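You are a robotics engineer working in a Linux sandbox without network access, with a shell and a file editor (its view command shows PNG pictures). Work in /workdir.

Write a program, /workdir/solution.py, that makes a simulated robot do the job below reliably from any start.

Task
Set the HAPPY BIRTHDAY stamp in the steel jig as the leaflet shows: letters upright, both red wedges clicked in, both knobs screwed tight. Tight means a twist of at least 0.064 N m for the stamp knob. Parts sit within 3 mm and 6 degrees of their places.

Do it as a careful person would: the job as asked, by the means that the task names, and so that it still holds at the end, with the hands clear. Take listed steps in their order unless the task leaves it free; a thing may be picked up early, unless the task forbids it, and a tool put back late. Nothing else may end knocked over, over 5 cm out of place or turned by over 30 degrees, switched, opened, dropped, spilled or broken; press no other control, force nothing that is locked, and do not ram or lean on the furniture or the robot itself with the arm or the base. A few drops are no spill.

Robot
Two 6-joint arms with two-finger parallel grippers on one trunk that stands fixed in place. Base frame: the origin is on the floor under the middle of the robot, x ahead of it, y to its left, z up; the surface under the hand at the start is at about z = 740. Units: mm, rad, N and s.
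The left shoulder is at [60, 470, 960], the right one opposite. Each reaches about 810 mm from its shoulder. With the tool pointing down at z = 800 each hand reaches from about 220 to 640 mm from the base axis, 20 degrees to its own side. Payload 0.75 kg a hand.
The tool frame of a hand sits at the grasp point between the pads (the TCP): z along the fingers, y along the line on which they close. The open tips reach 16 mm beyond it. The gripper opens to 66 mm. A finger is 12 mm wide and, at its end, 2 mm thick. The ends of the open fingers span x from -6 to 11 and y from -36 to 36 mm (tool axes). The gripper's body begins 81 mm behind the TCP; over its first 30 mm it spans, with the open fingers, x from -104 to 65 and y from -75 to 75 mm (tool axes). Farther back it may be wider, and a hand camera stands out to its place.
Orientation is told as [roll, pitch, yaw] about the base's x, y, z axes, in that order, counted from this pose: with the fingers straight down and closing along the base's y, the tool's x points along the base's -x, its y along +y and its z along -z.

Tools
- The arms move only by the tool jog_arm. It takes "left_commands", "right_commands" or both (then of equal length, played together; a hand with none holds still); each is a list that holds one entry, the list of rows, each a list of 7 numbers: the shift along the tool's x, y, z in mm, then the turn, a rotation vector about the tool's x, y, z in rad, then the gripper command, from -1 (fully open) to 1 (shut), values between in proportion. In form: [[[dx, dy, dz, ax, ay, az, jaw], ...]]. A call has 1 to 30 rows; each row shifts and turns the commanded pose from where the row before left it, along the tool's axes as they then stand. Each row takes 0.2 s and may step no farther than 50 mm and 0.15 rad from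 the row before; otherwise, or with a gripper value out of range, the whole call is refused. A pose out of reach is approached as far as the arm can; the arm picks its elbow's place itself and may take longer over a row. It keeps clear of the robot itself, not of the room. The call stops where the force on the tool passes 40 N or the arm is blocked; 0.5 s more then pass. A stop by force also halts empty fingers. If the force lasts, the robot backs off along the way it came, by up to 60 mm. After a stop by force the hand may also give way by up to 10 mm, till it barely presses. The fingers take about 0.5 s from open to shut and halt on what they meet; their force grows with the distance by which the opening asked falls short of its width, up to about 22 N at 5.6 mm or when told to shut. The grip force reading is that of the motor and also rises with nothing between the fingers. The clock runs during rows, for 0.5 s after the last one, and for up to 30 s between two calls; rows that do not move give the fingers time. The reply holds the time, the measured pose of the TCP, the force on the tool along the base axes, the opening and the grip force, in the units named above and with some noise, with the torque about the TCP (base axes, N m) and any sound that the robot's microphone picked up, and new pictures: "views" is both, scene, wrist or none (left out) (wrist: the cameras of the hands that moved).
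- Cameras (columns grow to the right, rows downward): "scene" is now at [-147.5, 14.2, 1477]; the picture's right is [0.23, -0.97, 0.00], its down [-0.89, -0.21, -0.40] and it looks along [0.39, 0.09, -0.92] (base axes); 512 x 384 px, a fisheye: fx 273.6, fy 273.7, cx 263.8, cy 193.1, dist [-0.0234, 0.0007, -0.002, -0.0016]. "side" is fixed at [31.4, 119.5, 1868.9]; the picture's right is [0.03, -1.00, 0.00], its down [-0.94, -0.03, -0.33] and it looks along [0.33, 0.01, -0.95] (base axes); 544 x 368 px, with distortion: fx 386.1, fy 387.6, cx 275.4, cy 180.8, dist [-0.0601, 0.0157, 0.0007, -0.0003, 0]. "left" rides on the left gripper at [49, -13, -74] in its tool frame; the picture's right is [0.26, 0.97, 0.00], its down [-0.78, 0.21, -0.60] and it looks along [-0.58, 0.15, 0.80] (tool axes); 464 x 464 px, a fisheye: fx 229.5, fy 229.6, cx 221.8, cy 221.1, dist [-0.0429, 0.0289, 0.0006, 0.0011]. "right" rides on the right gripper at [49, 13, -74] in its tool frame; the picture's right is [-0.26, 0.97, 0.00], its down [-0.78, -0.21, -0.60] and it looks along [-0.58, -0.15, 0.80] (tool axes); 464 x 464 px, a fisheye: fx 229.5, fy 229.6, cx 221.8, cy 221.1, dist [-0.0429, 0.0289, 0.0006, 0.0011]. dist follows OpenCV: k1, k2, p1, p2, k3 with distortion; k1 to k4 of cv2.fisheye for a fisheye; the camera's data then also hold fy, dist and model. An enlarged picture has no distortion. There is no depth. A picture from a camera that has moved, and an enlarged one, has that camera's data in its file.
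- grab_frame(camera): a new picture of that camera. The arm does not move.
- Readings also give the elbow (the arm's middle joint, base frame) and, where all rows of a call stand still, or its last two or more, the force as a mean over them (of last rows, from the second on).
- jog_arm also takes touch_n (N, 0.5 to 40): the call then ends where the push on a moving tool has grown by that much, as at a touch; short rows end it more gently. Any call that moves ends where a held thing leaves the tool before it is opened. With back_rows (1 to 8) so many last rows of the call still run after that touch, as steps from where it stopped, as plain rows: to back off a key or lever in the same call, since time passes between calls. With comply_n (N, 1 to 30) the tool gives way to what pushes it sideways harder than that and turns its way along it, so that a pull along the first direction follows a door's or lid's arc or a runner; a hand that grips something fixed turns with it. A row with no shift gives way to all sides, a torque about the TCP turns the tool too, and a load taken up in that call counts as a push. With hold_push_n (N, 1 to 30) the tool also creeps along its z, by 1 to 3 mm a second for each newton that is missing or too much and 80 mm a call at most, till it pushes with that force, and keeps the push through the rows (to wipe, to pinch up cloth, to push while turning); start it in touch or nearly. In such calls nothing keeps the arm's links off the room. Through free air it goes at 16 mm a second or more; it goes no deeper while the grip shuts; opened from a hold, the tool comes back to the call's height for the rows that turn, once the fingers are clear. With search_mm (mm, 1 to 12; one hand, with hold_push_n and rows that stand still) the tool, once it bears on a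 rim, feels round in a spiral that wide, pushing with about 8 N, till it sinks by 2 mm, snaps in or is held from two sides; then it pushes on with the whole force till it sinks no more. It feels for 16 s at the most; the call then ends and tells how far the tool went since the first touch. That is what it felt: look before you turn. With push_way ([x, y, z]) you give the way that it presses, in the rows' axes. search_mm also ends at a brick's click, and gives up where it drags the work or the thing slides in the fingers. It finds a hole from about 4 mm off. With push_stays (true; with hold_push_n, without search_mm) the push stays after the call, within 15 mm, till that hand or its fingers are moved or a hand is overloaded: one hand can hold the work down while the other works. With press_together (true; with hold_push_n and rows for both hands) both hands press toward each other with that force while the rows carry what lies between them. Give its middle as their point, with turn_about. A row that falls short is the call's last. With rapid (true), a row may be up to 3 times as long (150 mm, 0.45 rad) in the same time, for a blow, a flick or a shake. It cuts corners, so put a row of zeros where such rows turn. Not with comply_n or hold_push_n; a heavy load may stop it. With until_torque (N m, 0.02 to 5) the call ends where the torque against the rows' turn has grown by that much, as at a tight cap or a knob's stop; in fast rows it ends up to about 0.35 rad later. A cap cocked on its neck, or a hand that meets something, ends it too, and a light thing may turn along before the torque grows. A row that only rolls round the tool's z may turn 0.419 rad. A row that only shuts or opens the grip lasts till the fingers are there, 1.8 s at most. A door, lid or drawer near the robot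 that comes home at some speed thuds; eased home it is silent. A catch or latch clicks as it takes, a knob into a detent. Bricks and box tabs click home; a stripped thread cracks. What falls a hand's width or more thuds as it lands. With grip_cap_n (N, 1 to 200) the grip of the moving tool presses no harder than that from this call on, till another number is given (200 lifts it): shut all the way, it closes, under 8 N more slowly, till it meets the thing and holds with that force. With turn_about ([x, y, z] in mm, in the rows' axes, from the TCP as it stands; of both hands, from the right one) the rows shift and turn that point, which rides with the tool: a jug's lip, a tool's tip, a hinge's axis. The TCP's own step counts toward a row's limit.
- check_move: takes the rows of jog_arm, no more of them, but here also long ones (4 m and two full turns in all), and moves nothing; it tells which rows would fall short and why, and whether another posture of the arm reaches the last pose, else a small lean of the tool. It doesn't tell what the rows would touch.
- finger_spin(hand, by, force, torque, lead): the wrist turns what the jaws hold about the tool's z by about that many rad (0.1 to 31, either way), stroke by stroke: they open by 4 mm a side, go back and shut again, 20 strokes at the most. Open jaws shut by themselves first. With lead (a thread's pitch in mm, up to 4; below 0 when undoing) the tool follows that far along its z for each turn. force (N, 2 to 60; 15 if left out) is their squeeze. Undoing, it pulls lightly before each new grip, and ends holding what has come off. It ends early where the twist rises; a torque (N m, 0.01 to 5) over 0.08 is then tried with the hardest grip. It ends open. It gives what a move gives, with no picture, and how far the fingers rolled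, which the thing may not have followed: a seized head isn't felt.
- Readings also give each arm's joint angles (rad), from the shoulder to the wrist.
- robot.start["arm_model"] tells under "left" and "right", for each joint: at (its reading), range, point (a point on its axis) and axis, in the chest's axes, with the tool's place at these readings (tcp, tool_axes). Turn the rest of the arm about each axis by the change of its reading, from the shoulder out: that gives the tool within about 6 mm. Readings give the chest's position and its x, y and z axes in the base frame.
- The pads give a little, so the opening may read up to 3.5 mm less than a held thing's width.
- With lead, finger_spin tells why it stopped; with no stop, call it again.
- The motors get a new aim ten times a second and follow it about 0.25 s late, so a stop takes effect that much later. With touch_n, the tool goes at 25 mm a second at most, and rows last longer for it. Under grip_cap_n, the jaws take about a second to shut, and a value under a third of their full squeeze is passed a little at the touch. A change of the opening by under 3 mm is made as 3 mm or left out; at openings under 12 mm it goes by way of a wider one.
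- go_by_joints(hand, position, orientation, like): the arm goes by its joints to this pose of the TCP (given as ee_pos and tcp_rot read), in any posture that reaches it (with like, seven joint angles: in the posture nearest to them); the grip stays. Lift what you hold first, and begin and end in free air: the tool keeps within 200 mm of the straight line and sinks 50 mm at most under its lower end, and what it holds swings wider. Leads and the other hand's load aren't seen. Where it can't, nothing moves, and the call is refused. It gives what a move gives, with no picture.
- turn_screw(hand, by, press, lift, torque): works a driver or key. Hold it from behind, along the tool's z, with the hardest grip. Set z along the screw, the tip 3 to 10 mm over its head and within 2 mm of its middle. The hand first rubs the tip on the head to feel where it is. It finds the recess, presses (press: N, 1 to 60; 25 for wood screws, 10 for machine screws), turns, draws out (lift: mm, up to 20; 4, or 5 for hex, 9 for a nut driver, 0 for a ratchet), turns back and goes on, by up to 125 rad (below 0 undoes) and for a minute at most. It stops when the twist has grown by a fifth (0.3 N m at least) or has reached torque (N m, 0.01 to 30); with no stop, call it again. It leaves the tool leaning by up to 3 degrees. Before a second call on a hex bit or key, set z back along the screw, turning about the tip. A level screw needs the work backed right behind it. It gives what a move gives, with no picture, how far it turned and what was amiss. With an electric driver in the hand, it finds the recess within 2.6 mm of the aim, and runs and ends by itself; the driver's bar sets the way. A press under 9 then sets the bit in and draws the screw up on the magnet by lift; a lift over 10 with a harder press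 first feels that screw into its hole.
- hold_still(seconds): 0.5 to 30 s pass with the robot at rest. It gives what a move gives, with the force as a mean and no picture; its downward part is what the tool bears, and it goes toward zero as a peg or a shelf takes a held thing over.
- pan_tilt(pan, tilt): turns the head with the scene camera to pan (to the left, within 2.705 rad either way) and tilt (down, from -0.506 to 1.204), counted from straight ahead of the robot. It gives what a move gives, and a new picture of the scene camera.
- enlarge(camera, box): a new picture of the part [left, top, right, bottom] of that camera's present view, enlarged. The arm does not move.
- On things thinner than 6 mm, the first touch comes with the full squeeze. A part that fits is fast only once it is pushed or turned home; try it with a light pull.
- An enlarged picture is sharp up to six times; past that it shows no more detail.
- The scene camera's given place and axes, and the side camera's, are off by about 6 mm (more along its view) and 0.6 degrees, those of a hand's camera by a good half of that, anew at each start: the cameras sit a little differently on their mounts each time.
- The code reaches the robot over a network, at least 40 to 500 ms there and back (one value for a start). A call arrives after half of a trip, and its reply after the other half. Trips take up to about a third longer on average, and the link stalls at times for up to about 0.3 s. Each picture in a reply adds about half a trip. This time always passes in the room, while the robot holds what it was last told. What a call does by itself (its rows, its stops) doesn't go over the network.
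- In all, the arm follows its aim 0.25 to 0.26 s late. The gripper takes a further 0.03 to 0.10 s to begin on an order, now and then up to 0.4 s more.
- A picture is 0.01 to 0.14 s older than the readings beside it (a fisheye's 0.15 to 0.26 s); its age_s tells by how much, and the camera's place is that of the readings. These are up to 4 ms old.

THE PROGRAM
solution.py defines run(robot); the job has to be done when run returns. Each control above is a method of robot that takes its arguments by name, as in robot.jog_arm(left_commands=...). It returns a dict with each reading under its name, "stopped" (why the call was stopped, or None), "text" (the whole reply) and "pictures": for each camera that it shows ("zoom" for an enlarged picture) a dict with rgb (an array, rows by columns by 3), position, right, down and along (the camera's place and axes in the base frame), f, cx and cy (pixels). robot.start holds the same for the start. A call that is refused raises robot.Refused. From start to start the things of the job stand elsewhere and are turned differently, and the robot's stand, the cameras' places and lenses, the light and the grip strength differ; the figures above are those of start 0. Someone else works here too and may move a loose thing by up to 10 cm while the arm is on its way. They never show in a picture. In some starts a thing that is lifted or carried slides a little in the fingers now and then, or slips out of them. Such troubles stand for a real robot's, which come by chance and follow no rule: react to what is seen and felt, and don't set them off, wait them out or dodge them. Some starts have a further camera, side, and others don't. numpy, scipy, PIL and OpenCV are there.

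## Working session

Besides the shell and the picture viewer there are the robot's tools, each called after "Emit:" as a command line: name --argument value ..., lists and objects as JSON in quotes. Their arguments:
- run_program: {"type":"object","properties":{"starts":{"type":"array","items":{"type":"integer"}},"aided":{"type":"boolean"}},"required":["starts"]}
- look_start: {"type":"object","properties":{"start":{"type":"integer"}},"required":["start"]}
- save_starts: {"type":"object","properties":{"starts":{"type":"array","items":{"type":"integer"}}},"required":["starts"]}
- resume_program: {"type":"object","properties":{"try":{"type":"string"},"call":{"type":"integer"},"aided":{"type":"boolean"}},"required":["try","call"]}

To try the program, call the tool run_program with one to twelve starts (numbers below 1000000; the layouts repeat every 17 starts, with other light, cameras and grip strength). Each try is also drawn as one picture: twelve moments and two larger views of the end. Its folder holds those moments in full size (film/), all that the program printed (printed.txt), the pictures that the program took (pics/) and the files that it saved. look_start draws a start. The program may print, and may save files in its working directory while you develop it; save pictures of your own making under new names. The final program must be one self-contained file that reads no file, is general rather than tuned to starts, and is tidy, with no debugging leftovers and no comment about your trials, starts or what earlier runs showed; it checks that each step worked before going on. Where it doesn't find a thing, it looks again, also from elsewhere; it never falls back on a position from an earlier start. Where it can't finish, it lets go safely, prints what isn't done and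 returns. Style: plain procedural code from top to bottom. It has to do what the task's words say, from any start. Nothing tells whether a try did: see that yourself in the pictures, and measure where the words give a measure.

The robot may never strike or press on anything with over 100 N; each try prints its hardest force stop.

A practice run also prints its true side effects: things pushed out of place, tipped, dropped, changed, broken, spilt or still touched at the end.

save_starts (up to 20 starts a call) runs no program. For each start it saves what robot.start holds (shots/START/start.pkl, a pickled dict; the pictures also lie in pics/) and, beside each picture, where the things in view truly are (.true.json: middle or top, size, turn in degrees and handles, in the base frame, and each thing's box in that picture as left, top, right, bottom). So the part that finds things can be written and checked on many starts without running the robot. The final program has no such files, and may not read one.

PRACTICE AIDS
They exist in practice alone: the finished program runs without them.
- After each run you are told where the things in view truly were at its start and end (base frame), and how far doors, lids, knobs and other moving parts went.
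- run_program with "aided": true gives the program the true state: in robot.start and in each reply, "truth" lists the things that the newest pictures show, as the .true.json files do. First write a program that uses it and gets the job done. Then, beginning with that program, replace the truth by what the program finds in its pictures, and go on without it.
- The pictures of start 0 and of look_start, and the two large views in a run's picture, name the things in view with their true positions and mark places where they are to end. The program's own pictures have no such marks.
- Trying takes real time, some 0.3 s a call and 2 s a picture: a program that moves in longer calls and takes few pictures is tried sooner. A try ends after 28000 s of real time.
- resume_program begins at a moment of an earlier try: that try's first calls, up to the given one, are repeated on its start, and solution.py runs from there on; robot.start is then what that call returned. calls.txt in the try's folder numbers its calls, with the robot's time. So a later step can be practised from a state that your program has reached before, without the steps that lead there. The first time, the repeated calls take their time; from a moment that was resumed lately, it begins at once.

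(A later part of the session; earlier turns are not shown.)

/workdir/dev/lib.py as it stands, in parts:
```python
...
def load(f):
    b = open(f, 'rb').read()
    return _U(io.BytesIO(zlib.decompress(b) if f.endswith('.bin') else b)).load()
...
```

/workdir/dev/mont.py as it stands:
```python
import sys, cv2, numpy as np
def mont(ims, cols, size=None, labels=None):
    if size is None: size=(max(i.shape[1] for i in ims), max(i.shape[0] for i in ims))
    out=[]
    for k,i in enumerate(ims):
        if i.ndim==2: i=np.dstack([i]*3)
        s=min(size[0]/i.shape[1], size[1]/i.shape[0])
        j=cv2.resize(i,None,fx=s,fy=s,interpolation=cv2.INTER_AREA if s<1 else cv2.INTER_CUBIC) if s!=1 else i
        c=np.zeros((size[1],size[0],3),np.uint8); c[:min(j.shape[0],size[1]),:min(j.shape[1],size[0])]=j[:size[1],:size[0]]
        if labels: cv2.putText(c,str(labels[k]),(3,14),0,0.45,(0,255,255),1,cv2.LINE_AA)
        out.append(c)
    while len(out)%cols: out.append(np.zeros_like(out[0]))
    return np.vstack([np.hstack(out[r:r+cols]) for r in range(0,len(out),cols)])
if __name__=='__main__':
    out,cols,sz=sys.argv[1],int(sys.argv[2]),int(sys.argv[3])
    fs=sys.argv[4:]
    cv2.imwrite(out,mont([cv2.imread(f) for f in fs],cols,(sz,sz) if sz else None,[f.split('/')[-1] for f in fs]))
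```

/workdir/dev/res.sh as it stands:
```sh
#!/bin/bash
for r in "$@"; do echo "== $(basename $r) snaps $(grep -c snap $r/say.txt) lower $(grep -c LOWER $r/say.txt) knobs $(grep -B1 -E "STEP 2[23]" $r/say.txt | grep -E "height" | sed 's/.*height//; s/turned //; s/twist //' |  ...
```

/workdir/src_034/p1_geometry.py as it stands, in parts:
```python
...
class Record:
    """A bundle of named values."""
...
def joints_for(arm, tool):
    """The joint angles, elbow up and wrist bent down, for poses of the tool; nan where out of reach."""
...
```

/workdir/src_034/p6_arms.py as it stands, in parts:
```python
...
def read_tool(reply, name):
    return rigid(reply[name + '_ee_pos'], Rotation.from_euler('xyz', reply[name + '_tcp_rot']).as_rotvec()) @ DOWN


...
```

Emit:
run_program --starts '[169,170,171,172,173,174,175,176,177,178,179,180]'

```text
start 169: the program ran to its end; ended at 2691 s after 1256 calls; force stops 0; side effects: none; picture: runs/035_start169/film.png
truly, at the start (base frame, mm): stamp frame middle [712.0, -343.0, 754.0], turned -163.0 degrees; flower stamp middle [586.0, 55.0, 758.0], turned 127.0 degrees; letter h stamp middle [296.0, -411.0, 758.0], turned -103.0 degrees; letter a stamp middle [449.0, -240.0, 758.0], turned 47.0 degrees; letter p stamp middle [510.0, 318.0, 758.0], turned 47.0 degrees; letter p stamp middle [591.0, 145.0, 758.0], turned 16.0 degrees; letter y stamp middle [381.0, 217.0, 758.0], turned -141.0 degrees; flower stamp middle [578.0, -69.0, 758.0], turned -90.0 degrees; letter b stamp middle [420.0, -95.0, 758.0], turned 131.0 degrees; letter i stamp middle [588.0, -9.0, 758.0], turned 107.0 degrees; letter r stamp middle [657.0, 130.0, 758.0], turned -120.0 degrees; letter t stamp middle [562.0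, 216.0, 758.0], turned 25.0 degrees; letter h stamp middle [485.0, 114.0, 758.0], turned -118.0 degrees; letter d stamp middle [685.0, 252.0, 758.0], turned -154.0 degrees; letter a stamp middle [458.0, -401.0, 758.0], turned 128.0 degrees; letter y stamp middle [601.0, -137.0, 758.0], turned -69.0 degrees
truly, at the end (base frame, mm): stamp frame middle [502.0, -83.0, 762.0], turned -90.0 degrees; flower stamp middle [523.0, -128.0, 766.0], turned -90.0 degrees; letter h stamp middle [523.0, -44.0, 766.0], turned -90.0 degrees; letter a stamp middle [481.0, -116.0, 766.0], turned -90.0 degrees; letter p stamp middle [523.0, -76.0, 766.0], turned -90.0 degrees; letter p stamp middle [523.0, -92.0, 766.0], turned -90.0 degrees; letter y stamp middle [523.0, -108.0, 766.0], turned -90.0 degrees; flower stamp middle [523.0, -24.0, 766.0], turned -90.0 degrees; letter b stamp middle [481.0, -20.0, 766.0], turned -90.0 degrees; letter i stamp middle [481.0, -36.0, 766.0], turned -90.0 degrees; letter r stamp middle [481.0, -52.0, 766.0], turned -90.0 degrees; letter t stamp middle [481.0, -68.0, 766.0], turned -90.0 degrees; letter h stamp middle [481.0, -84.0, 766.0], turned -90.0 degrees; letter d stamp middle [481.0, -100.0, 766.0], turned -90.0 degrees; letter a stamp middle [523.0, -60.0, 766.0], turned -90.0 degrees; letter y stamp middle [481.0, -132.0, 766.0], turned -90.0 degrees
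The stamp is set: both wedges have clicked in, and the knobs have taken 0.21 and 0.27 N m.

start 170: the program ran to its end; ended at 2922 s after 1205 calls; force stops 0; side effects: none; picture: runs/035_start170/film.png
truly, at the start (base frame, mm): stamp frame middle [587.0, -183.0, 754.0], turned -84.0 degrees; flower stamp middle [552.0, 87.0, 758.0], turned 15.0 degrees; letter h stamp middle [320.0, -451.0, 758.0], turned -106.0 degrees; letter a stamp middle [310.0, -364.0, 758.0], turned -36.0 degrees; letter p stamp middle [341.0, -79.0, 758.0], turned -2.0 degrees; letter p stamp middle [457.0, 260.0, 758.0], turned -176.0 degrees; letter y stamp middle [511.0, 238.0, 758.0], turned -146.0 degrees; flower stamp middle [476.0, -264.0, 758.0], turned 123.0 degrees; letter b stamp middle [419.0, -237.0, 758.0], turned 132.0 degrees; letter i stamp middle [612.0, 127.0, 758.0], turned 81.0 degrees; letter r stamp middle [651.0, 182.0, 758.0], turned -177.0 degrees; letter t stamp middle [404.0, 212.0, 758.0], turned 139.0 degrees; letter h stamp middle [390.0, 154.0, 758.0], turned -175.0 degrees; letter d stamp middle [642.0, 353.0, 758.0], turned 180.0 degrees; letter a stamp middle [535.0, -1.0, 758.0], turned -170.0 degrees; letter y stamp middle [608.0, 50.0, 758.0], turned 114.0 degrees
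truly, at the end (base frame, mm): stamp frame middle [452.0, -33.0, 762.0], turned -90.0 degrees; flower stamp middle [473.0, -79.0, 766.0], turned -90.0 degrees; letter h stamp middle [473.0, 5.0, 766.0], turned -90.0 degrees; letter a stamp middle [473.0, -11.0, 766.0], turned -90.0 degrees; letter p stamp middle [473.0, -27.0, 766.0], turned -90.0 degrees; letter p stamp middle [473.0, -43.0, 766.0], turned -90.0 degrees; letter y stamp middle [473.0, -59.0, 766.0], turned -90.0 degrees; flower stamp middle [473.0, 26.0, 766.0], turned -91.0 degrees; letter b stamp middle [431.0, 30.0, 766.0], turned -90.0 degrees; letter i stamp middle [431.0, 14.0, 766.0], turned -90.0 degrees; letter r stamp middle [431.0, -2.0, 766.0], turned -90.0 degrees; letter t stamp middle [431.0, -18.0, 766.0], turned -90.0 degrees; letter h stamp middle [431.0, -34.0, 766.0], turned -90.0 degrees; letter d stamp middle [431.0, -50.0, 766.0], turned -90.0 degrees; letter a stamp middle [431.0, -66.0, 766.0], turned -90.0 degrees; letter y stamp middle [431.0, -82.0, 766.0], turned -90.0 degrees
The stamp is set: both wedges have clicked in, and the knobs have taken 0.17 and 0.22 N m.

start 171: the program ran to its end; ended at 2203 s after 1036 calls; force stops 0; side effects: none; picture: runs/035_start171/film.png
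truly, at the start (base frame, mm): stamp frame middle [708.0, -394.0, 754.0], turned 169.0 degrees; flower stamp middle [557.0, 21.0, 758.0], turned -134.0 degrees; letter h stamp middle [318.0, 57.0, 758.0], turned 23.0 degrees; letter a stamp middle [534.0, -59.0, 758.0], turned 4.0 degrees; letter p stamp middle [565.0, 69.0, 758.0], turned 3.0 degrees; letter p stamp middle [384.0, 74.0, 758.0], turned -133.0 degrees; letter y stamp middle [615.0, 307.0, 758.0], turned 155.0 degrees; flower stamp middle [337.0, -359.0, 758.0], turned 55.0 degrees; letter b stamp middle [610.0, -201.0, 758.0], turned -135.0 degrees; letter i stamp middle [337.0, 172.0, 758.0], turned -41.0 degrees; letter r stamp middle [388.0, 255.0, 758.0], turned 89.0 degrees; letter t stamp middle [428.0, 288.0, 758.0], turned 75.0 degrees; letter h stamp middle [344.0, 428.0, 758.0], turned 141.0 degrees; letter d stamp middle [585.0, 363.0, 758.0], turned 112.0 degrees; letter a stamp middle [514.0, 131.0, 758.0], turned -34.0 degrees; letter y stamp middle [520.0, 87.0, 758.0], turned -153.0 degrees
truly, at the end (base frame, mm): stamp frame middle [452.0, -33.0, 762.0], turned -90.0 degrees; flower stamp middle [473.0, -79.0, 766.0], turned -90.0 degrees; letter h stamp middle [473.0, 5.0, 766.0], turned -90.0 degrees; letter a stamp middle [431.0, -67.0, 766.0], turned -90.0 degrees; letter p stamp middle [473.0, -43.0, 766.0], turned -90.0 degrees; letter p stamp middle [473.0, -27.0, 766.0], turned -90.0 degrees; letter y stamp middle [473.0, -59.0, 766.0], turned -90.0 degrees; flower stamp middle [473.0, 25.0, 766.0], turned -90.0 degrees; letter b stamp middle [431.0, 30.0, 766.0], turned -90.0 degrees; letter i stamp middle [431.0, 14.0, 766.0], turned -90.0 degrees; letter r stamp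 middle [431.0, -2.0, 766.0], turned -90.0 degrees; letter t stamp middle [431.0, -18.0, 766.0], turned -90.0 degrees; letter h stamp middle [431.0, -34.0, 766.0], turned -90.0 degrees; letter d stamp middle [431.0, -51.0, 766.0], turned -90.0 degrees; letter a stamp middle [473.0, -11.0, 766.0], turned -90.0 degrees; letter y stamp middle [431.0, -83.0, 766.0], turned -90.0 degrees
  r = _umath_linalg.det(a, signature=signature)
Stopped because SVD did not converge. Not done: screwing the right knob tight; leaving the spare stamps as they were; checking the rows
The hands are not clear because SVD did not converge.

start 172: the program ran to its end; ended at 2691 s after 1204 calls; force stops 0; side effects: none; picture: runs/035_start172/film.png
truly, at the start (base frame, mm): stamp frame middle [286.0, -66.0, 754.0], turned 89.0 degrees; flower stamp middle [552.0, 401.0, 758.0], turned -178.0 degrees; letter h stamp middle [474.0, -254.0, 758.0], turned -151.0 degrees; letter a stamp middle [514.0, -205.0, 758.0], turned 161.0 degrees; letter p stamp middle [316.0, 138.0, 758.0], turned 150.0 degrees; letter p stamp middle [575.0, 260.0, 758.0], turned 165.0 degrees; letter y stamp middle [520.0, 7.0, 758.0], turned 162.0 degrees; flower stamp middle [369.0, -324.0, 758.0], turned 67.0 degrees; letter b stamp middle [423.0, -319.0, 758.0], turned -124.0 degrees; letter i stamp middle [630.0, 250.0, 758.0], turned -159.0 degrees; letter r stamp middle [438.0, 289.0, 758.0], turned -3.0 degrees; letter t stamp middle [346.0, 278.0, 758.0], turned 30.0 degrees; letter h stamp middle [552.0, -97.0, 758.0], turned 143.0 degrees; letter d stamp middle [618.0, 113.0, 758.0], turned -124.0 degrees; letter a stamp middle [498.0, -412.0, 758.0], turned -137.0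 degrees; letter y stamp middle [571.0, 99.0, 758.0], turned 54.0 degrees
truly, at the end (base frame, mm): stamp frame middle [452.0, -33.0, 762.0], turned -90.0 degrees; flower stamp middle [473.0, -78.0, 766.0], turned 90.0 degrees; letter h stamp middle [473.0, 6.0, 766.0], turned -90.0 degrees; letter a stamp middle [473.0, -10.0, 766.0], turned -90.0 degrees; letter p stamp middle [473.0, -26.0, 766.0], turned -90.0 degrees; letter p stamp middle [473.0, -42.0, 766.0], turned -90.0 degrees; letter y stamp middle [431.0, -82.0, 766.0], turned -90.0 degrees; flower stamp middle [473.0, 26.0, 766.0], turned -90.0 degrees; letter b stamp middle [431.0, 30.0, 766.0], turned -90.0 degrees; letter i stamp middle [431.0, 14.0, 766.0], turned -90.0 degrees; letter r stamp middle [431.0, -2.0, 766.0], turned -90.0 degrees; letter t stamp middle [431.0, -18.0, 766.0], turned -90.0 degrees; letter h stamp middle [431.0, -34.0, 766.0], turned -90.0 degrees; letter d stamp middle [431.0, -50.0, 766.0], turned -90.0 degrees; letter a stamp middle [431.0, -66.0, 766.0], turned -90.0 degrees; letter y stamp middle [473.0, -58.0, 766.0], turned -90.0 degrees
The stamp is set: both wedges have clicked in, and the knobs have taken 0.26 and 0.23 N m.

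start 173: the program ran to its end; ended at 2480 s after 1157 calls; force stops 0; side effects: none; picture: runs/035_start173/film.png
truly, at the start (base frame, mm): stamp frame middle [616.0, -330.0, 754.0], turned -98.0 degrees; flower stamp middle [652.0, 257.0, 758.0], turned 88.0 degrees; letter h stamp middle [289.0, -391.0, 758.0], turned 62.0 degrees; letter a stamp middle [517.0, -53.0, 758.0], turned 14.0 degrees; letter p stamp middle [613.0, 357.0, 758.0], turned -153.0 degrees; letter p stamp middle [714.0, 210.0, 758.0], turned -100.0 degrees; letter y stamp middle [394.0, 368.0, 758.0], turned -47.0 degrees; flower stamp middle [557.0, -108.0, 758.0], turned 162.0 degrees; letter b stamp middle [469.0, -447.0, 758.0], turned 154.0 degrees; letter i stamp middle [360.0, 102.0, 758.0], turned 81.0 degrees; letter r stamp middle [241.0, 188.0, 758.0], turned 118.0 degrees; letter t stamp middle [420.0, 196.0, 758.0], turned -26.0 degrees; letter h stamp middle [388.0, 11.0, 758.0], turned -173.0 degrees; letter d stamp middle [277.0, 55.0, 758.0], turned -139.0 degrees; letter a stamp middle [574.0, 57.0, 758.0], turned 129.0 degrees; letter y stamp middle [517.0, 109.0, 758.0], turned -132.0 degrees
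truly, at the end (base frame, mm): stamp frame middle [452.0, -33.0, 762.0], turned -90.0 degrees; flower stamp middle [473.0, -78.0, 766.0], turned -90.0 degrees; letter h stamp middle [431.0, -34.0, 766.0], turned -90.0 degrees; letter a stamp middle [473.0, -10.0, 766.0], turned -90.0 degrees; letter p stamp middle [473.0, -26.0, 766.0], turned -90.0 degrees; letter p stamp middle [473.0, -42.0, 766.0], turned -90.0 degrees; letter y stamp middle [473.0, -58.0, 766.0], turned -90.0 degrees; flower stamp middle [473.0, 26.0, 766.0], turned -90.0 degrees; letter b stamp middle [431.0, 30.0, 766.0], turned -90.0 degrees; letter i stamp middle [431.0, 14.0, 766.0], turned -90.0 degrees; letter r stamp middle [431.0, -2.0, 766.0], turned -90.0 degrees; letter t stamp middle [431.0, -18.0, 766.0], turned -90.0 degrees; letter h stamp middle [473.0, 6.0, 766.0], turned -90.0 degrees; letter d stamp middle [431.0, -51.0, 766.0], turned -90.0 degrees; letter a stamp middle [431.0, -67.0, 766.0], turned -90.0 degrees; letter y stamp middle [431.0, -83.0, 766.0], turned -90.0 degrees
The stamp is set: both wedges have clicked in, and the knobs have taken 0.18 and 0.18 N m.

start 174: the program ran to its end; ended at 2574 s after 1189 calls; force stops 0; side effects: none; picture: runs/035_start174/film.png
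truly, at the start (base frame, mm): stamp frame middle [566.0, -490.0, 754.0], turned 3.0 degrees; flower stamp middle [299.0, -3.0, 758.0], turned -117.0 degrees; letter h stamp middle [485.0, -260.0, 758.0], turned 138.0 degrees; letter a stamp middle [494.0, -395.0, 758.0], turned -164.0 degrees; letter p stamp middle [404.0, 86.0, 758.0], turned -72.0 degrees; letter p stamp middle [319.0, -47.0, 758.0], turned -61.0 degrees; letter y stamp middle [347.0, -102.0, 758.0], turned 170.0 degrees; flower stamp middle [549.0, -185.0, 758.0], turned 95.0 degrees; letter b stamp middle [427.0, -276.0, 758.0], turned 22.0 degrees; letter i stamp middle [552.0, -132.0, 758.0], turned -8.0 degrees; letter r stamp middle [430.0, 296.0, 758.0], turned 70.0 degrees; letter t stamp middle [584.0, 75.0, 758.0], turned -55.0 degrees; letter h stamp middle [539.0, 316.0, 758.0], turned -86.0 degrees; letter d stamp middle [511.0, 356.0, 758.0], turned 12.0 degrees; letter a stamp middle [389.0, -218.0, 758.0], turned 116.0 degrees; letter y stamp middle [398.0, 213.0, 758.0], turned 48.0 degrees
truly, at the end (base frame, mm): stamp frame middle [452.0, -83.0, 762.0], turned -90.0 degrees; flower stamp middle [473.0, -24.0, 766.0], turned -90.0 degrees; letter h stamp middle [473.0, -44.0, 766.0], turned -90.0 degrees; letter a stamp middle [431.0, -117.0, 766.0], turned -90.0 degrees; letter p stamp middle [473.0, -93.0, 766.0], turned -90.0 degrees; letter p stamp middle [473.0, -77.0, 766.0], turned -90.0 degrees; letter y stamp middle [473.0, -109.0, 766.0], turned -90.0 degrees; flower stamp middle [473.0, -129.0, 766.0], turned 90.0 degrees; letter b stamp middle [431.0, -20.0, 766.0], turned -90.0 degrees; letter i stamp middle [431.0, -36.0, 766.0], turned -90.0 degrees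; letter r stamp middle [431.0, -52.0, 766.0], turned -90.0 degrees; letter t stamp middle [431.0, -69.0, 766.0], turned -90.0 degrees; letter h stamp middle [431.0, -85.0, 766.0], turned -90.0 degrees; letter d stamp middle [431.0, -101.0, 766.0], turned -90.0 degrees; letter a stamp middle [473.0, -61.0, 766.0], turned -90.0 degrees; letter y stamp middle [431.0, -133.0, 766.0], turned -90.0 degrees
The stamp is set: both wedges have clicked in, and the knobs have taken 0.15 and 0.15 N m.

start 175: the program ran to its end; ended at 2658 s after 1234 calls; force stops 0; side effects: none; picture: runs/035_start175/film.png
truly, at the start (base frame, mm): stamp frame middle [543.0, -333.0, 754.0], turned -118.0 degrees; flower stamp middle [454.0, 225.0, 758.0], turned 113.0 degrees; letter h stamp middle [567.0, 10.0, 758.0], turned 48.0 degrees; letter a stamp middle [411.0, -345.0, 758.0], turned 89.0 degrees; letter p stamp middle [354.0, 381.0, 758.0], turned 8.0 degrees; letter p stamp middle [450.0, 374.0, 758.0], turned -108.0 degrees; letter y stamp middle [629.0, -44.0, 758.0], turned -3.0 degrees; flower stamp middle [322.0, -82.0, 758.0], turned 170.0 degrees; letter b stamp middle [392.0, -415.0, 758.0], turned -100.0 degrees; letter i stamp middle [358.0, -19.0, 758.0], turned 156.0 degrees; letter r stamp middle [526.0, 66.0, 758.0], turned 141.0 degrees; letter t stamp middle [565.0, 260.0, 758.0], turned -61.0 degrees; letter h stamp middle [620.0, 285.0, 758.0], turned -166.0 degrees; letter d stamp middle [351.0, 44.0, 758.0], turned 93.0 degrees; letter a stamp middle [565.0, -175.0, 758.0], turned 19.0 degrees; letter y stamp middle [631.0, 221.0, 758.0], turned 25.0 degrees
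truly, at the end (base frame, mm): stamp frame middle [452.0, -33.0, 762.0], turned -90.0 degrees; flower stamp middle [473.0, -79.0, 766.0], turned 90.0 degrees; letter h stamp middle [431.0, -34.0, 766.0], turned -90.0 degrees; letter a stamp middle [473.0, -10.0, 766.0], turned -90.0 degrees; letter p stamp middle [473.0, -26.0, 766.0], turned -90.0 degrees; letter p stamp middle [473.0, -42.0, 766.0], turned -90.0 degrees; letter y stamp middle [431.0, -82.0, 766.0], turned -90.0 degrees; flower stamp middle [473.0, 26.0, 766.0], turned -90.0 degrees; letter b stamp middle [431.0, 30.0, 766.0], turned -90.0 degrees; letter i stamp middle [431.0, 14.0, 766.0], turned -90.0 degrees; letter r stamp middle [431.0, -2.0, 766.0], turned -90.0 degrees; letter t stamp middle [431.0, -18.0, 766.0], turned -90.0 degrees; letter h stamp middle [473.0, 6.0, 766.0], turned -90.0 degrees; letter d stamp middle [431.0, -50.0, 766.0], turned -90.0 degrees; letter a stamp middle [431.0, -66.0, 766.0], turned -90.0 degrees; letter y stamp middle [473.0, -59.0, 766.0], turned -90.0 degrees
The stamp is set: both wedges have clicked in, and the knobs have taken 0.22 and 0.10 N m.

start 176: the program ran to its end; ended at 2422 s after 1144 calls; force stops 0; side effects: none; picture: runs/035_start176/film.png
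truly, at the start (base frame, mm): stamp frame middle [574.0, -348.0, 754.0], turned -42.0 degrees; flower stamp middle [267.0, -90.0, 758.0], turned 105.0 degrees; letter h stamp middle [550.0, -139.0, 758.0], turned 7.0 degrees; letter a stamp middle [353.0, 59.0, 758.0], turned -10.0 degrees; letter p stamp middle [624.0, 280.0, 758.0], turned 105.0 degrees; letter p stamp middle [575.0, 215.0, 758.0], turned -54.0 degrees; letter y stamp middle [425.0, 401.0, 758.0], turned 54.0 degrees; flower stamp middle [321.0, -206.0, 758.0], turned -123.0 degrees; letter b stamp middle [404.0, -460.0, 758.0], turned -50.0 degrees; letter i stamp middle [268.0, 200.0, 758.0], turned -103.0 degrees; letter r stamp middle [424.0, 106.0, 758.0], turned 106.0 degrees; letter t stamp middle [519.0, 93.0, 758.0], turned -135.0 degrees; letter h stamp middle [561.0, 26.0, 758.0], turned -134.0 degrees; letter d stamp middle [341.0, 190.0, 758.0], turned 150.0 degrees; letter a stamp middle [376.0, -10.0, 758.0], turned 71.0 degrees; letter y stamp middle [609.0, -27.0, 758.0], turned 80.0 degrees
truly, at the end (base frame, mm): stamp frame middle [452.0, -33.0, 762.0], turned -90.0 degrees; flower stamp middle [473.0, 26.0, 766.0], turned 90.0 degrees; letter h stamp middle [431.0, -35.0, 766.0], turned -90.0 degrees; letter a stamp middle [473.0, -10.0, 766.0], turned -90.0 degrees; letter p stamp middle [473.0, -42.0, 766.0], turned -90.0 degrees; letter p stamp middle [473.0, -26.0, 766.0], turned -90.0 degrees; letter y stamp middle [473.0, -58.0, 766.0], turned -90.0 degrees; flower stamp middle [473.0, -79.0, 766.0], turned -90.0 degrees; letter b stamp middle [431.0, 30.0, 766.0], turned -90.0 degrees; letter i stamp middle [431.0, 14.0, 766.0], turned -90.0 degrees; letter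 r stamp middle [431.0, -2.0, 766.0], turned -90.0 degrees; letter t stamp middle [431.0, -18.0, 766.0], turned -90.0 degrees; letter h stamp middle [473.0, 6.0, 766.0], turned -90.0 degrees; letter d stamp middle [431.0, -51.0, 766.0], turned -90.0 degrees; letter a stamp middle [431.0, -67.0, 766.0], turned -90.0 degrees; letter y stamp middle [431.0, -83.0, 766.0], turned -90.0 degrees
The stamp is set: both wedges have clicked in, and the knobs have taken 0.28 and 0.29 N m.

start 177: the program ran to its end; ended at 3223 s after 1289 calls; force stops 0; side effects: none; picture: runs/035_start177/film.png
truly, at the start (base frame, mm): stamp frame middle [615.0, -313.0, 754.0], turned -80.0 degrees; flower stamp middle [491.0, 278.0, 758.0], turned -102.0 degrees; letter h stamp middle [398.0, -423.0, 758.0], turned 137.0 degrees; letter a stamp middle [416.0, -332.0, 758.0], turned 161.0 degrees; letter p stamp middle [351.0, 17.0, 758.0], turned 141.0 degrees; letter p stamp middle [577.0, 239.0, 758.0], turned -8.0 degrees; letter y stamp middle [590.0, 193.0, 758.0], turned 80.0 degrees; flower stamp middle [513.0, -383.0, 758.0], turned 104.0 degrees; letter b stamp middle [470.0, -338.0, 758.0], turned 110.0 degrees; letter i stamp middle [472.0, 330.0, 758.0], turned 115.0 degrees; letter r stamp middle [463.0, 213.0, 758.0], turned 57.0 degrees; letter t stamp middle [364.0, -74.0, 758.0], turned -88.0 degrees; letter h stamp middle [577.0, 16.0, 758.0], turned -140.0 degrees; letter d stamp middle [641.0, -22.0, 758.0], turned 132.0 degrees; letter a stamp middle [650.0, -85.0, 758.0], turned 7.0 degrees; letter y stamp middle [431.0, 111.0, 758.0], turned 98.0 degrees
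truly, at the end (base frame, mm): stamp frame middle [502.0, -33.0, 762.0], turned -90.0 degrees; flower stamp middle [523.0, -78.0, 766.0], turned -90.0 degrees; letter h stamp middle [523.0, 6.0, 766.0], turned -90.0 degrees; letter a stamp middle [523.0, -10.0, 766.0], turned -90.0 degrees; letter p stamp middle [523.0, -26.0, 766.0], turned -90.0 degrees; letter p stamp middle [523.0, -42.0, 766.0], turned -90.0 degrees; letter y stamp middle [481.0, -82.0, 766.0], turned -91.0 degrees; flower stamp middle [523.0, 26.0, 766.0], turned -90.0 degrees; letter b stamp middle [481.0, 30.0, 766.0], turned -90.0 degrees; letter i stamp middle [481.0, 14.0, 766.0], turned -90.0 degrees; letter r stamp middle [481.0, -2.0, 766.0], turned -90.0 degrees; letter t stamp middle [481.0, -18.0, 766.0], turned -90.0 degrees; letter h stamp middle [481.0, -34.0, 766.0], turned -90.0 degrees; letter d stamp middle [481.0, -50.0, 766.0], turned -90.0 degrees; letter a stamp middle [481.0, -66.0, 766.0], turned -91.0 degrees; letter y stamp middle [523.0, -58.0, 766.0], turned -90.0 degrees
The stamp is set: both wedges have clicked in, and the knobs have taken 0.17 and 0.23 N m.

start 178: the program ran to its end; ended at 2694 s after 1202 calls; force stops 0; side effects: none; picture: runs/035_start178/film.png
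truly, at the start (base frame, mm): stamp frame middle [738.0, -458.0, 754.0], turned -19.0 degrees; flower stamp middle [412.0, 47.0, 758.0], turned -71.0 degrees; letter h stamp middle [424.0, -336.0, 758.0], turned 29.0 degrees; letter a stamp middle [632.0, -257.0, 758.0], turned 14.0 degrees; letter p stamp middle [380.0, 331.0, 758.0], turned 19.0 degrees; letter p stamp middle [625.0, 263.0, 758.0], turned -1.0 degrees; letter y stamp middle [465.0, 157.0, 758.0], turned -93.0 degrees; flower stamp middle [524.0, -206.0, 758.0], turned -26.0 degrees; letter b stamp middle [564.0, 4.0, 758.0], turned 90.0 degrees; letter i stamp middle [280.0, -7.0, 758.0], turned 146.0 degrees; letter r stamp middle [565.0, 80.0, 758.0], turned 179.0 degrees; letter t stamp middle [461.0, 262.0, 758.0], turned -137.0 degrees; letter h stamp middle [630.0, -138.0, 758.0], turned -9.0 degrees; letter d stamp middle [519.0, 125.0, 758.0], turned -30.0 degrees; letter a stamp middle [337.0, -78.0, 758.0], turned 13.0 degrees; letter y stamp middle [279.0, 124.0, 758.0], turned -83.0 degrees
truly, at the end (base frame, mm): stamp frame middle [452.0, -133.0, 762.0], turned -90.0 degrees; flower stamp middle [473.0, -178.0, 766.0], turned -90.0 degrees; letter h stamp middle [473.0, -94.0, 766.0], turned -90.0 degrees; letter a stamp middle [431.0, -166.0, 766.0], turned -90.0 degrees; letter p stamp middle [473.0, -126.0, 766.0], turned -90.0 degrees; letter p stamp middle [473.0, -142.0, 766.0], turned -90.0 degrees; letter y stamp middle [431.0, -182.0, 766.0], turned -90.0 degrees; flower stamp middle [473.0, -74.0, 766.0], turned 90.0 degrees; letter b stamp middle [431.0, -70.0, 766.0], turned -90.0 degrees; letter i stamp middle [431.0, -86.0, 766.0], turned -90.0 degrees; letter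 r stamp middle [431.0, -102.0, 766.0], turned -90.0 degrees; letter t stamp middle [431.0, -118.0, 766.0], turned -90.0 degrees; letter h stamp middle [431.0, -134.0, 766.0], turned -90.0 degrees; letter d stamp middle [431.0, -150.0, 766.0], turned -90.0 degrees; letter a stamp middle [473.0, -110.0, 766.0], turned -90.0 degrees; letter y stamp middle [473.0, -158.0, 766.0], turned -90.0 degrees
The stamp is set: both wedges have clicked in, and the knobs have taken 0.18 and 0.23 N m.

start 179: the program ran to its end; ended at 3196 s after 1390 calls; force stops 0; side effects: none; picture: runs/035_start179/film.png
truly, at the start (base frame, mm): stamp frame middle [630.0, -318.0, 754.0], turned -86.0 degrees; flower stamp middle [653.0, 30.0, 758.0], turned -113.0 degrees; letter h stamp middle [362.0, -306.0, 758.0], turned 66.0 degrees; letter a stamp middle [741.0, -389.0, 758.0], turned -27.0 degrees; letter p stamp middle [412.0, 42.0, 758.0], turned -111.0 degrees; letter p stamp middle [523.0, 417.0, 758.0], turned 38.0 degrees; letter y stamp middle [456.0, 404.0, 758.0], turned -94.0 degrees; flower stamp middle [542.0, -309.0, 758.0], turned 45.0 degrees; letter b stamp middle [590.0, 32.0, 758.0], turned 102.0 degrees; letter i stamp middle [273.0, 342.0, 758.0], turned -104.0 degrees; letter r stamp middle [346.0, 239.0, 758.0], turned 178.0 degrees; letter t stamp middle [545.0, 312.0, 758.0], turned 87.0 degrees; letter h stamp middle [592.0, 206.0, 758.0], turned -155.0 degrees; letter d stamp middle [758.0, 275.0, 758.0], turned 171.0 degrees; letter a stamp middle [393.0, -383.0, 758.0], turned 105.0 degrees; letter y stamp middle [391.0, 92.0, 758.0], turned -59.0 degrees
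truly, at the end (base frame, mm): stamp frame middle [502.0, -33.0, 762.0], turned -90.0 degrees; flower stamp middle [523.0, -78.0, 766.0], turned -90.0 degrees; letter h stamp middle [523.0, 6.0, 766.0], turned -90.0 degrees; letter a stamp middle [481.0, -66.0, 766.0], turned -90.0 degrees; letter p stamp middle [523.0, -26.0, 766.0], turned -90.0 degrees; letter p stamp middle [523.0, -42.0, 766.0], turned -90.0 degrees; letter y stamp middle [523.0, -58.0, 766.0], turned -90.0 degrees; flower stamp middle [523.0, 26.0, 766.0], turned 90.0 degrees; letter b stamp middle [481.0, 30.0, 766.0], turned -90.0 degrees; letter i stamp middle [481.0, 14.0, 766.0], turned -90.0 degrees; letter r stamp middle [481.0, -2.0, 766.0], turned -90.0 degrees; letter t stamp middle [481.0, -18.0, 766.0], turned -90.0 degrees; letter h stamp middle [481.0, -34.0, 766.0], turned -90.0 degrees; letter d stamp middle [481.0, -50.0, 766.0], turned -90.0 degrees; letter a stamp middle [523.0, -10.0, 766.0], turned -90.0 degrees; letter y stamp middle [481.0, -82.0, 766.0], turned -90.0 degrees
The stamp is set: both wedges have clicked in, and the knobs have taken 0.11 and 0.15 N m.

start 180: the program ran to its end; ended at 2683 s after 1278 calls; force stops 0; side effects: none; picture: runs/035_start180/film.png
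truly, at the start (base frame, mm): stamp frame middle [573.0, -237.0, 754.0], turned -90.0 degrees; flower stamp middle [266.0, 183.0, 758.0], turned -179.0 degrees; letter h stamp middle [382.0, -35.0, 758.0], turned 119.0 degrees; letter a stamp middle [546.0, -405.0, 758.0], turned 134.0 degrees; letter p stamp middle [621.0, 151.0, 758.0], turned -122.0 degrees; letter p stamp middle [599.0, 293.0, 758.0], turned -178.0 degrees; letter y stamp middle [374.0, 72.0, 758.0], turned 36.0 degrees; flower stamp middle [523.0, 36.0, 758.0], turned -70.0 degrees; letter b stamp middle [253.0, -274.0, 758.0], turned 177.0 degrees; letter i stamp middle [571.0, 123.0, 758.0], turned 8.0 degrees; letter r stamp middle [556.0, 353.0, 758.0], turned -80.0 degrees; letter t stamp middle [612.0, 349.0, 758.0], turned -16.0 degrees; letter h stamp middle [588.0, -90.0, 758.0], turned 101.0 degrees; letter d stamp middle [329.0, 148.0, 758.0], turned -35.0 degrees; letter a stamp middle [374.0, -403.0, 758.0], turned 19.0 degrees; letter y stamp middle [472.0, -212.0, 758.0], turned 118.0 degrees
truly, at the end (base frame, mm): stamp frame middle [452.0, -33.0, 762.0], turned -90.0 degrees; flower stamp middle [473.0, 26.0, 766.0], turned -90.0 degrees; letter h stamp middle [473.0, 6.0, 766.0], turned -90.0 degrees; letter a stamp middle [473.0, -10.0, 766.0], turned -90.0 degrees; letter p stamp middle [473.0, -42.0, 766.0], turned -90.0 degrees; letter p stamp middle [473.0, -26.0, 766.0], turned -90.0 degrees; letter y stamp middle [431.0, -82.0, 766.0], turned -90.0 degrees; flower stamp middle [473.0, -78.0, 766.0], turned -90.0 degrees; letter b stamp middle [431.0, 30.0, 766.0], turned -90.0 degrees; letter i stamp middle [431.0, 14.0, 766.0], turned -90.0 degrees; letter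 r stamp middle [431.0, -2.0, 766.0], turned -90.0 degrees; letter t stamp middle [431.0, -18.0, 766.0], turned -90.0 degrees; letter h stamp middle [431.0, -34.0, 766.0], turned -90.0 degrees; letter d stamp middle [431.0, -50.0, 766.0], turned -90.0 degrees; letter a stamp middle [431.0, -66.0, 766.0], turned -90.0 degrees; letter y stamp middle [473.0, -58.0, 766.0], turned -90.0 degrees
The stamp is set: both wedges have clicked in, and the knobs have taken 0.18 and 0.11 N m.
```

```bash
cd /workdir && N=5 dev/res.sh runs/035* | cut -c1-200; awk '/STEP 22/,0' runs/035_start171/say.txt | head -70 | cut -c1-220
```

```text
== 035_start169 snaps 2 lower 4 knobs  16.91 38.4 0.20| 15.96 38.5 0.29| The stamp is set: both wedges have clicked in, and the knobs have taken 0.21 and 0.27 N m.
[349 778s] TROUBLE the stamp is not as it was seen 
== 035_start170 snaps 2 lower 6 knobs  16.53 38.7 0.20| 16.39 38.7 0.27| The stamp is set: both wedges have clicked in, and the knobs have taken 0.17 and 0.22 N m.
[326 746s] TROUBLE the stamp is not as it was seen 
[341 789s]   POSE stamp share 0.72 [553.58  85.58 758.04] was [553.4   84.9  758.04] axes z [-0.   -0.01  1.  ] cpu 71
== 035_start171 snaps 2 lower 3 knobs  16.56 38.8 0.29| 
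numpy/linalg/_linalg.py:2431: RuntimeWarning: inv
  r = _umath_linalg.det(a, signature=signature)
Stopped because SVD did not converge. Not done: screwing the right knob tight; leaving the spare stamps as they were; checking the rows
[1036 2203s] TROUBLE the frame is not seen in the jig 
[1036 2203s] TROUBLE SVD did not converge Traceback (most recent call last):
    raise LinAlgError("SVD did not converge")
numpy.linalg.LinAlgError: SVD did not converge
[1036 2203s] TROUBLE SVD did not converge Traceback (most recent call last):
== 035_start172 snaps 2 lower 5 knobs  16.52 38.7 0.32| 16.41 38.3 0.24| The stamp is set: both wedges have clicked in, and the knobs have taken 0.26 and 0.23 N m.
[786 1652s] TROUBLE the wedge is not between the fingers 
== 035_start173 snaps 2 lower 3 knobs  16.53 38.6 0.21| 16.29 38.6 0.24| The stamp is set: both wedges have clicked in, and the knobs have taken 0.18 and 0.18 N m.
== 035_start174 snaps 2 lower 1 knobs  16.60 38.9 0.19| 16.28 38.5 0.18| The stamp is set: both wedges have clicked in, and the knobs have taken 0.15 and 0.15 N m.
== 035_start175 snaps 2 lower 1 knobs  16.47 38.8 0.34| 16.45 38.8 0.16| The stamp is set: both wedges have clicked in, and the knobs have taken 0.22 and 0.10 N m.
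[735 1515s] TROUBLE the wedge is not as it was seen 
[786 1609s] TROUBLE the wedge is not as it was seen 
== 035_start176 snaps 2 lower 1 knobs  16.55 38.5 0.35| 16.28 38.4 0.30| The stamp is set: both wedges have clicked in, and the knobs have taken 0.28 and 0.29 N m.
[353 758s] TROUBLE the stamp is not as it was seen 
== 035_start177 snaps 2 lower 1 knobs  16.62 38.5 0.21| 16.54 38.9 0.28| The stamp is set: both wedges have clicked in, and the knobs have taken 0.17 and 0.23 N m.
[584 1446s] TROUBLE the stamp is not seen in its place 
[1097 2678s] TROUBLE the knob is not as it was seen 
[1111 2712s]   POSE knob share 0.80 [326.21 -82.55 753.93] was [325.8  -82.6  753.43] axes z [-0.98  0.18  0.1 ] cpu 27
== 035_start178 snaps 2 lower 1 knobs  16.10 38.8 0.28| 16.38 38.7 0.29| The stamp is set: both wedges have clicked in, and the knobs have taken 0.18 and 0.23 N m.
[716 1522s] TROUBLE the wedge is not as it was seen 
== 035_start179 snaps 2 lower 1 knobs  16.32 38.9 0.22| 16.35 38.6 0.19| The stamp is set: both wedges have clicked in, and the knobs have taken 0.11 and 0.15 N m.
[80 222s]   MAKE ROOM wedge None
[889 2020s] TROUBLE the wedge lies the other way round 
[1187 2694s] TROUBLE the knob is not as it was seen 
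== 035_start180 snaps 2 lower 1 knobs  16.53 38.4 0.30| 16.30 38.7 0.28| The stamp is set: both wedges have clicked in, and the knobs have taken 0.18 and 0.11 N m.
[1006 2142s] STEP 22 set_knob 96.0
[1006 2142s] PLAN knob None [503. 432.] ('left', 'tilt 31', np.float64(28.0), 4.5, True, array([ 459., -127.]), 3.9)
[1009 2152s]   fit l knob share 0.73 [ 0.7  -0.18 -1.02] [-1.16 -1.27 -0.19] z 10.1 w 66.0
[1018 2165s]   fit l knobH share 0.73 [ 2.02  0.08 -1.54] [ 0.4  -0.05 -0.33] z 63.2 w 26.4
[1018 2165s]   fit l knobH share 0.74 [ 0.   -0.   -0.01] [-0.56 -0.01 -0.39] z 63.2 w 26.4
[1021 2178s]   fit l knobH share 0.22 [-1.08 -0.32  0.63] [ 0.16  2.56 -0.19] z 55.2 w 26.4
[1021 2178s]   fit l knobH share 0.88 [-5.33  0.    9.25] [ -1.14 -18.65  -0.38] z 54.7 w 26.4
[1021 2178s]   fit l frame share 0.84 [0.1  1.   0.75] [ 0.21  0.3  -0.1 ] z 8.8 w 26.4
[1026 2186s]     settle 5 [-1.09  0.97  0.12] [ 0.03 -0.05 -0.24]
[1027 2186s]   fit l knobH share 0.84 [-0.03  0.1  -0.03] [ 0.09 -0.11  0.04] z 44.1 w 26.4
[1027 2186s]   fit l frame share 0.89 [-0.11  0.57  0.87] [ 0.42  0.22 -0.11] z 8.9 w 26.4
[1030 2193s]     glide 10 miss [-1.68  5.21 -7.19] [ 0.58  0.43 -0.3 ] [15.8, -18.7, -2.0]
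[1031 2196s]     glide 10 miss [-0.8   2.02 -1.72] [-0.04  0.04 -0.08] [17.5, -19.5, -4.0]
[1036 2203s]   fit l frame share 0.00 [0. 0. 0.] [0. 0. 0.] z 8.0 w 66.0
[1036 2203s] TROUBLE the frame is not seen in the jig 
[1036 2203s] TROUBLE SVD did not converge Traceback (most recent call last):
  File "solution.py", line 2130, in logged
    try: return step(*b)
                ~~~~^^^^
  File "solution.py", line 1968, in set_knob
    mount_knob(cell, x)
    ~~~~~~~~~~^^^^^^^^^
  File "solution.py", line 1883, in mount_knob
    knobs = find(cell, 'knob')
  File "solution.py", line 1697, in find
    take_stock(cell)
    ~~~~~~~~~~^^^^^^
  File "solution.py", line 1671, in take_stock
    gone, new = look_again(cell)
                ~~~~~~~~~~^^^^^^
  File "solution.py", line 1557, in look_again
    cell.things = known + survey(head_view(cell), cell.bounds, known)
                                 ~~~~~~~~~^^^^^^
  File "solution.py", line 2072, in g
    r = f(*a, **k)
  File "solution.py", line 952, in head_view
    park(cell, *cell.arms)
    ~~~~^^^^^^^^^^^^^^^^^^
  File "solution.py", line 936, in park
    travel(cell, arm, tool_at(arm, parking(arm)))
    ~~~~~~^^^^^^^^^^^^^^^^^^^^^^^^^^^^^^^^^^^^^^^
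  File "solution.py", line 922, in travel
    legs = [sweep(arm, *leg) for leg in zip(stops, stops[1:])]
            ~~~~~^^^^^^^^^^^
  File "solution.py", line 898, in sweep
    rows = 10 * max(norm(origin(changes), axis=1).max() / 36, norm(turn_of(changes), axis=1).max() / 0.135)
                                                                   ~~~~~~~^^^^^^^^^
  File "solution.py", line 57, in turn_of
    return Rotation.from_matrix(pose[..., :3, :3]).as_rotvec()
           ~~~~~~~~~~~~~~~~~~~~^^^^^^^^^^^^^^^^^^^
  File "scipy/spatial/transform/_rotation.pyx", line 1159, in scipy.spatial.transform._rotation.Rotation.from_matrix
    u, s, vh = gufunc(a, signature=signature)
               ~~~~~~^^^^^^^^^^^^^^^^^^^^^^^^
    raise LinAlgError("SVD did not converge")
numpy.linalg.LinAlgError: SVD did not converge

[1036 2203s] TROUBLE SVD did not converge Traceback (most recent call last):
  File "solution.py", line 2130, in logged
    try: return step(*b)
                ~~~~^^^^
  File "solution.py", line 1968, in set_knob
    mount_knob(cell, x)
    ~~~~~~~~~~^^^^^^^^^
  File "solution.py", line 1883, in mount_knob
    knobs = find(cell, 'knob')
  File "solution.py", line 1697, in find
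    take_stock(cell)
    ~~~~~~~~~~^^^^^^
```

View /workdir/runs/035_start171/film.png

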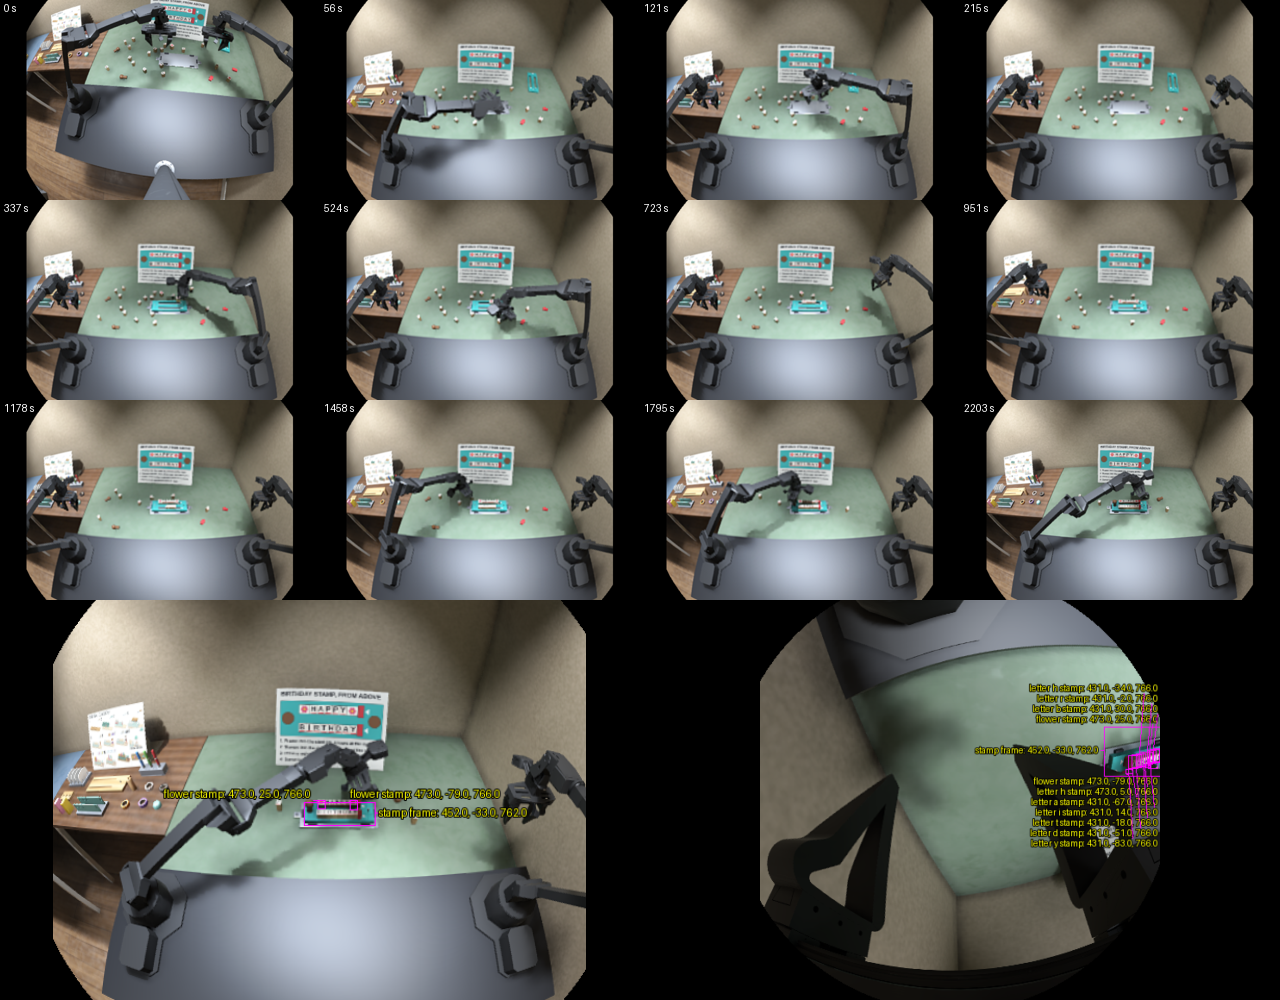

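```bash
cd /workdir && cat dev/t_log.py; python3 - <<'P'
import pickle,numpy as np
exec(open('dev/lib.py').read())
log=load('runs/035_start171/log.pkl')
np.set_printoptions(suppress=True,precision=3,linewidth=200)
arm=Record(shoulder=np.array([60.,470,960]))
for n,name,kw,r in log:
    if n>=1018:
        print(n,name,r['left_ee_pos'],np.array(r['left_joint angles'] if 'left_joint angles' in r else r['left_joints']),joints_for(arm,read_tool(r,'left')),r['left_ft_force'],r['left_width'])
P
```

```text
exec(open('dev/lib.py').read())
np.set_printoptions(precision=1)
L=pickle.load(open(sys.argv[1]+'/log.pkl','rb')); lo,hi=int(sys.argv[2]),int(sys.argv[3])
prev=None
for c,name,kw,r in L:
    if lo<=c<=hi and name=='jog_arm':
        n='right' if 'right_commands' in kw else 'left'
        rows=np.array(kw[n+'_commands'][0]); T=np.eye(4)
        for row in rows: T=T@rigid(row[:3],row[3:6])
        R=read_tool(prev,n) if prev else np.eye(4)
        print(c,r['time_s'],n[0],len(rows),'aim+',R[:3,:3]@origin(T),'moved',origin(read_tool(r,n))-origin(R),'z',r[n+'_ee_pos'][2],'F',r[n+'_ft_force'],'w',r[n+'_width'],r['stopped'] or '', {k:v for k,v in kw.items() if 'comm' not in k} or '')
    prev=r
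1019 jog_arm [526.2, 64.9, 858.5] [ 0.604  0.829  0.     1.026  0.428  0.981 -0.913] [-0.604  0.828  1.027 -0.429  0.979  0.913] [-11.2, 7.9, 1.6] 26.4
1020 jog_arm [452.6, -112.7, 843.4] [ 0.881  0.955  0.     1.045  0.99   0.419 -1.216] [-0.881  0.954  1.048 -0.997  0.417  1.222] [-1.6, 1.8, 2.6] 26.4
1022 jog_arm [454.1, -116.1, 834.7] [ 0.904  1.199  0.     0.428  0.328  0.972 -0.543] [-0.903  1.196  0.434 -0.329  0.969  0.544] [-14.9, 18.6, 0.7] 26.4
1023 jog_arm [452.8, -115.3, 839.9] [ 0.906  1.157  0.     0.494  0.328  0.939 -0.55 ] [-0.906  1.157  0.496 -0.328  0.938  0.549] [9.8, -12.1, -4.9] 26.4
1024 jog_arm [450.9, -115.2, 837.8] [ 0.906  1.155  0.     0.506  0.339  0.934 -0.565] [-0.906  1.153  0.512 -0.338  0.931  0.565] [5.4, -6.4, 4.2] 26.4
1025 jog_arm [452.5, -115.5, 834.8] [ 0.906  1.169  0.     0.489  0.332  0.937 -0.548] [-0.906  1.166  0.495 -0.333  0.933  0.55 ] [-17.0, 20.1, 0.5] 26.4
1026 jog_arm [453.7, -116.9, 837.2] [ 0.906  1.187  0.     0.443  0.325  0.963 -0.538] [-0.906  1.186  0.447 -0.326  0.959  0.539] [-16.1, 19.8, 1.5] 26.4
1028 jog_arm [452.3, -115.8, 832.4] [ 0.908  1.18   0.     0.471  0.325  0.948 -0.548] [-0.907  1.181  0.47  -0.325  0.948  0.547] [13.1, -15.0, -4.9] 26.4
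1029 jog_arm [454.1, -120.0, 829.1] [ 0.909  1.22   0.     0.408  0.319  0.958 -0.538] [-0.909  1.216  0.415 -0.323  0.954  0.54 ] [-4.1, 7.1, 7.1] 26.4
1030 jog_arm [453.4, -121.3, 829.1] [ 0.913  1.216  0.     0.415  0.318  0.948 -0.532] [-0.913  1.217  0.413 -0.316  0.95   0.53 ] [15.8, -18.7, -2.0] 26.4
1031 jog_arm [452.9, -118.7, 823.8] [ 0.911  1.218  0.     0.424  0.318  0.951 -0.538] [-0.91   1.219  0.422 -0.318  0.953  0.537] [17.5, -19.5, -4.0] 26.4
1032 jog_arm [455.7, -122.6, 837.1] [ 0.911  1.225  0.     0.372  0.311  0.972 -0.525] [-0.911  1.229  0.366 -0.311  0.975  0.524] [-8.1, 9.4, 1.5] 26.4
1033 jog_arm [455.7, -123.0, 840.2] [ 0.911  1.227  0.     0.361  0.311  0.981 -0.525] [-0.911  1.226  0.363 -0.312  0.979  0.527] [4.1, -4.6, 1.2] 37.2
1034 jog_arm [456.2, -124.5, 880.5] [ 0.911  1.234  0.     0.22   0.293  1.091 -0.485] [-0.911  1.231  0.226 -0.293  1.086  0.486] [-0.9, 2.4, 3.5] 37.2
1035 jog_arm [456.1, -124.0, 878.5] [ 0.913  1.237  0.     0.218  0.288  1.091 -0.485] [-0.912  1.222  0.249 -0.29   1.075  0.488] [1.6, -0.8, 1.4] 66.0
```

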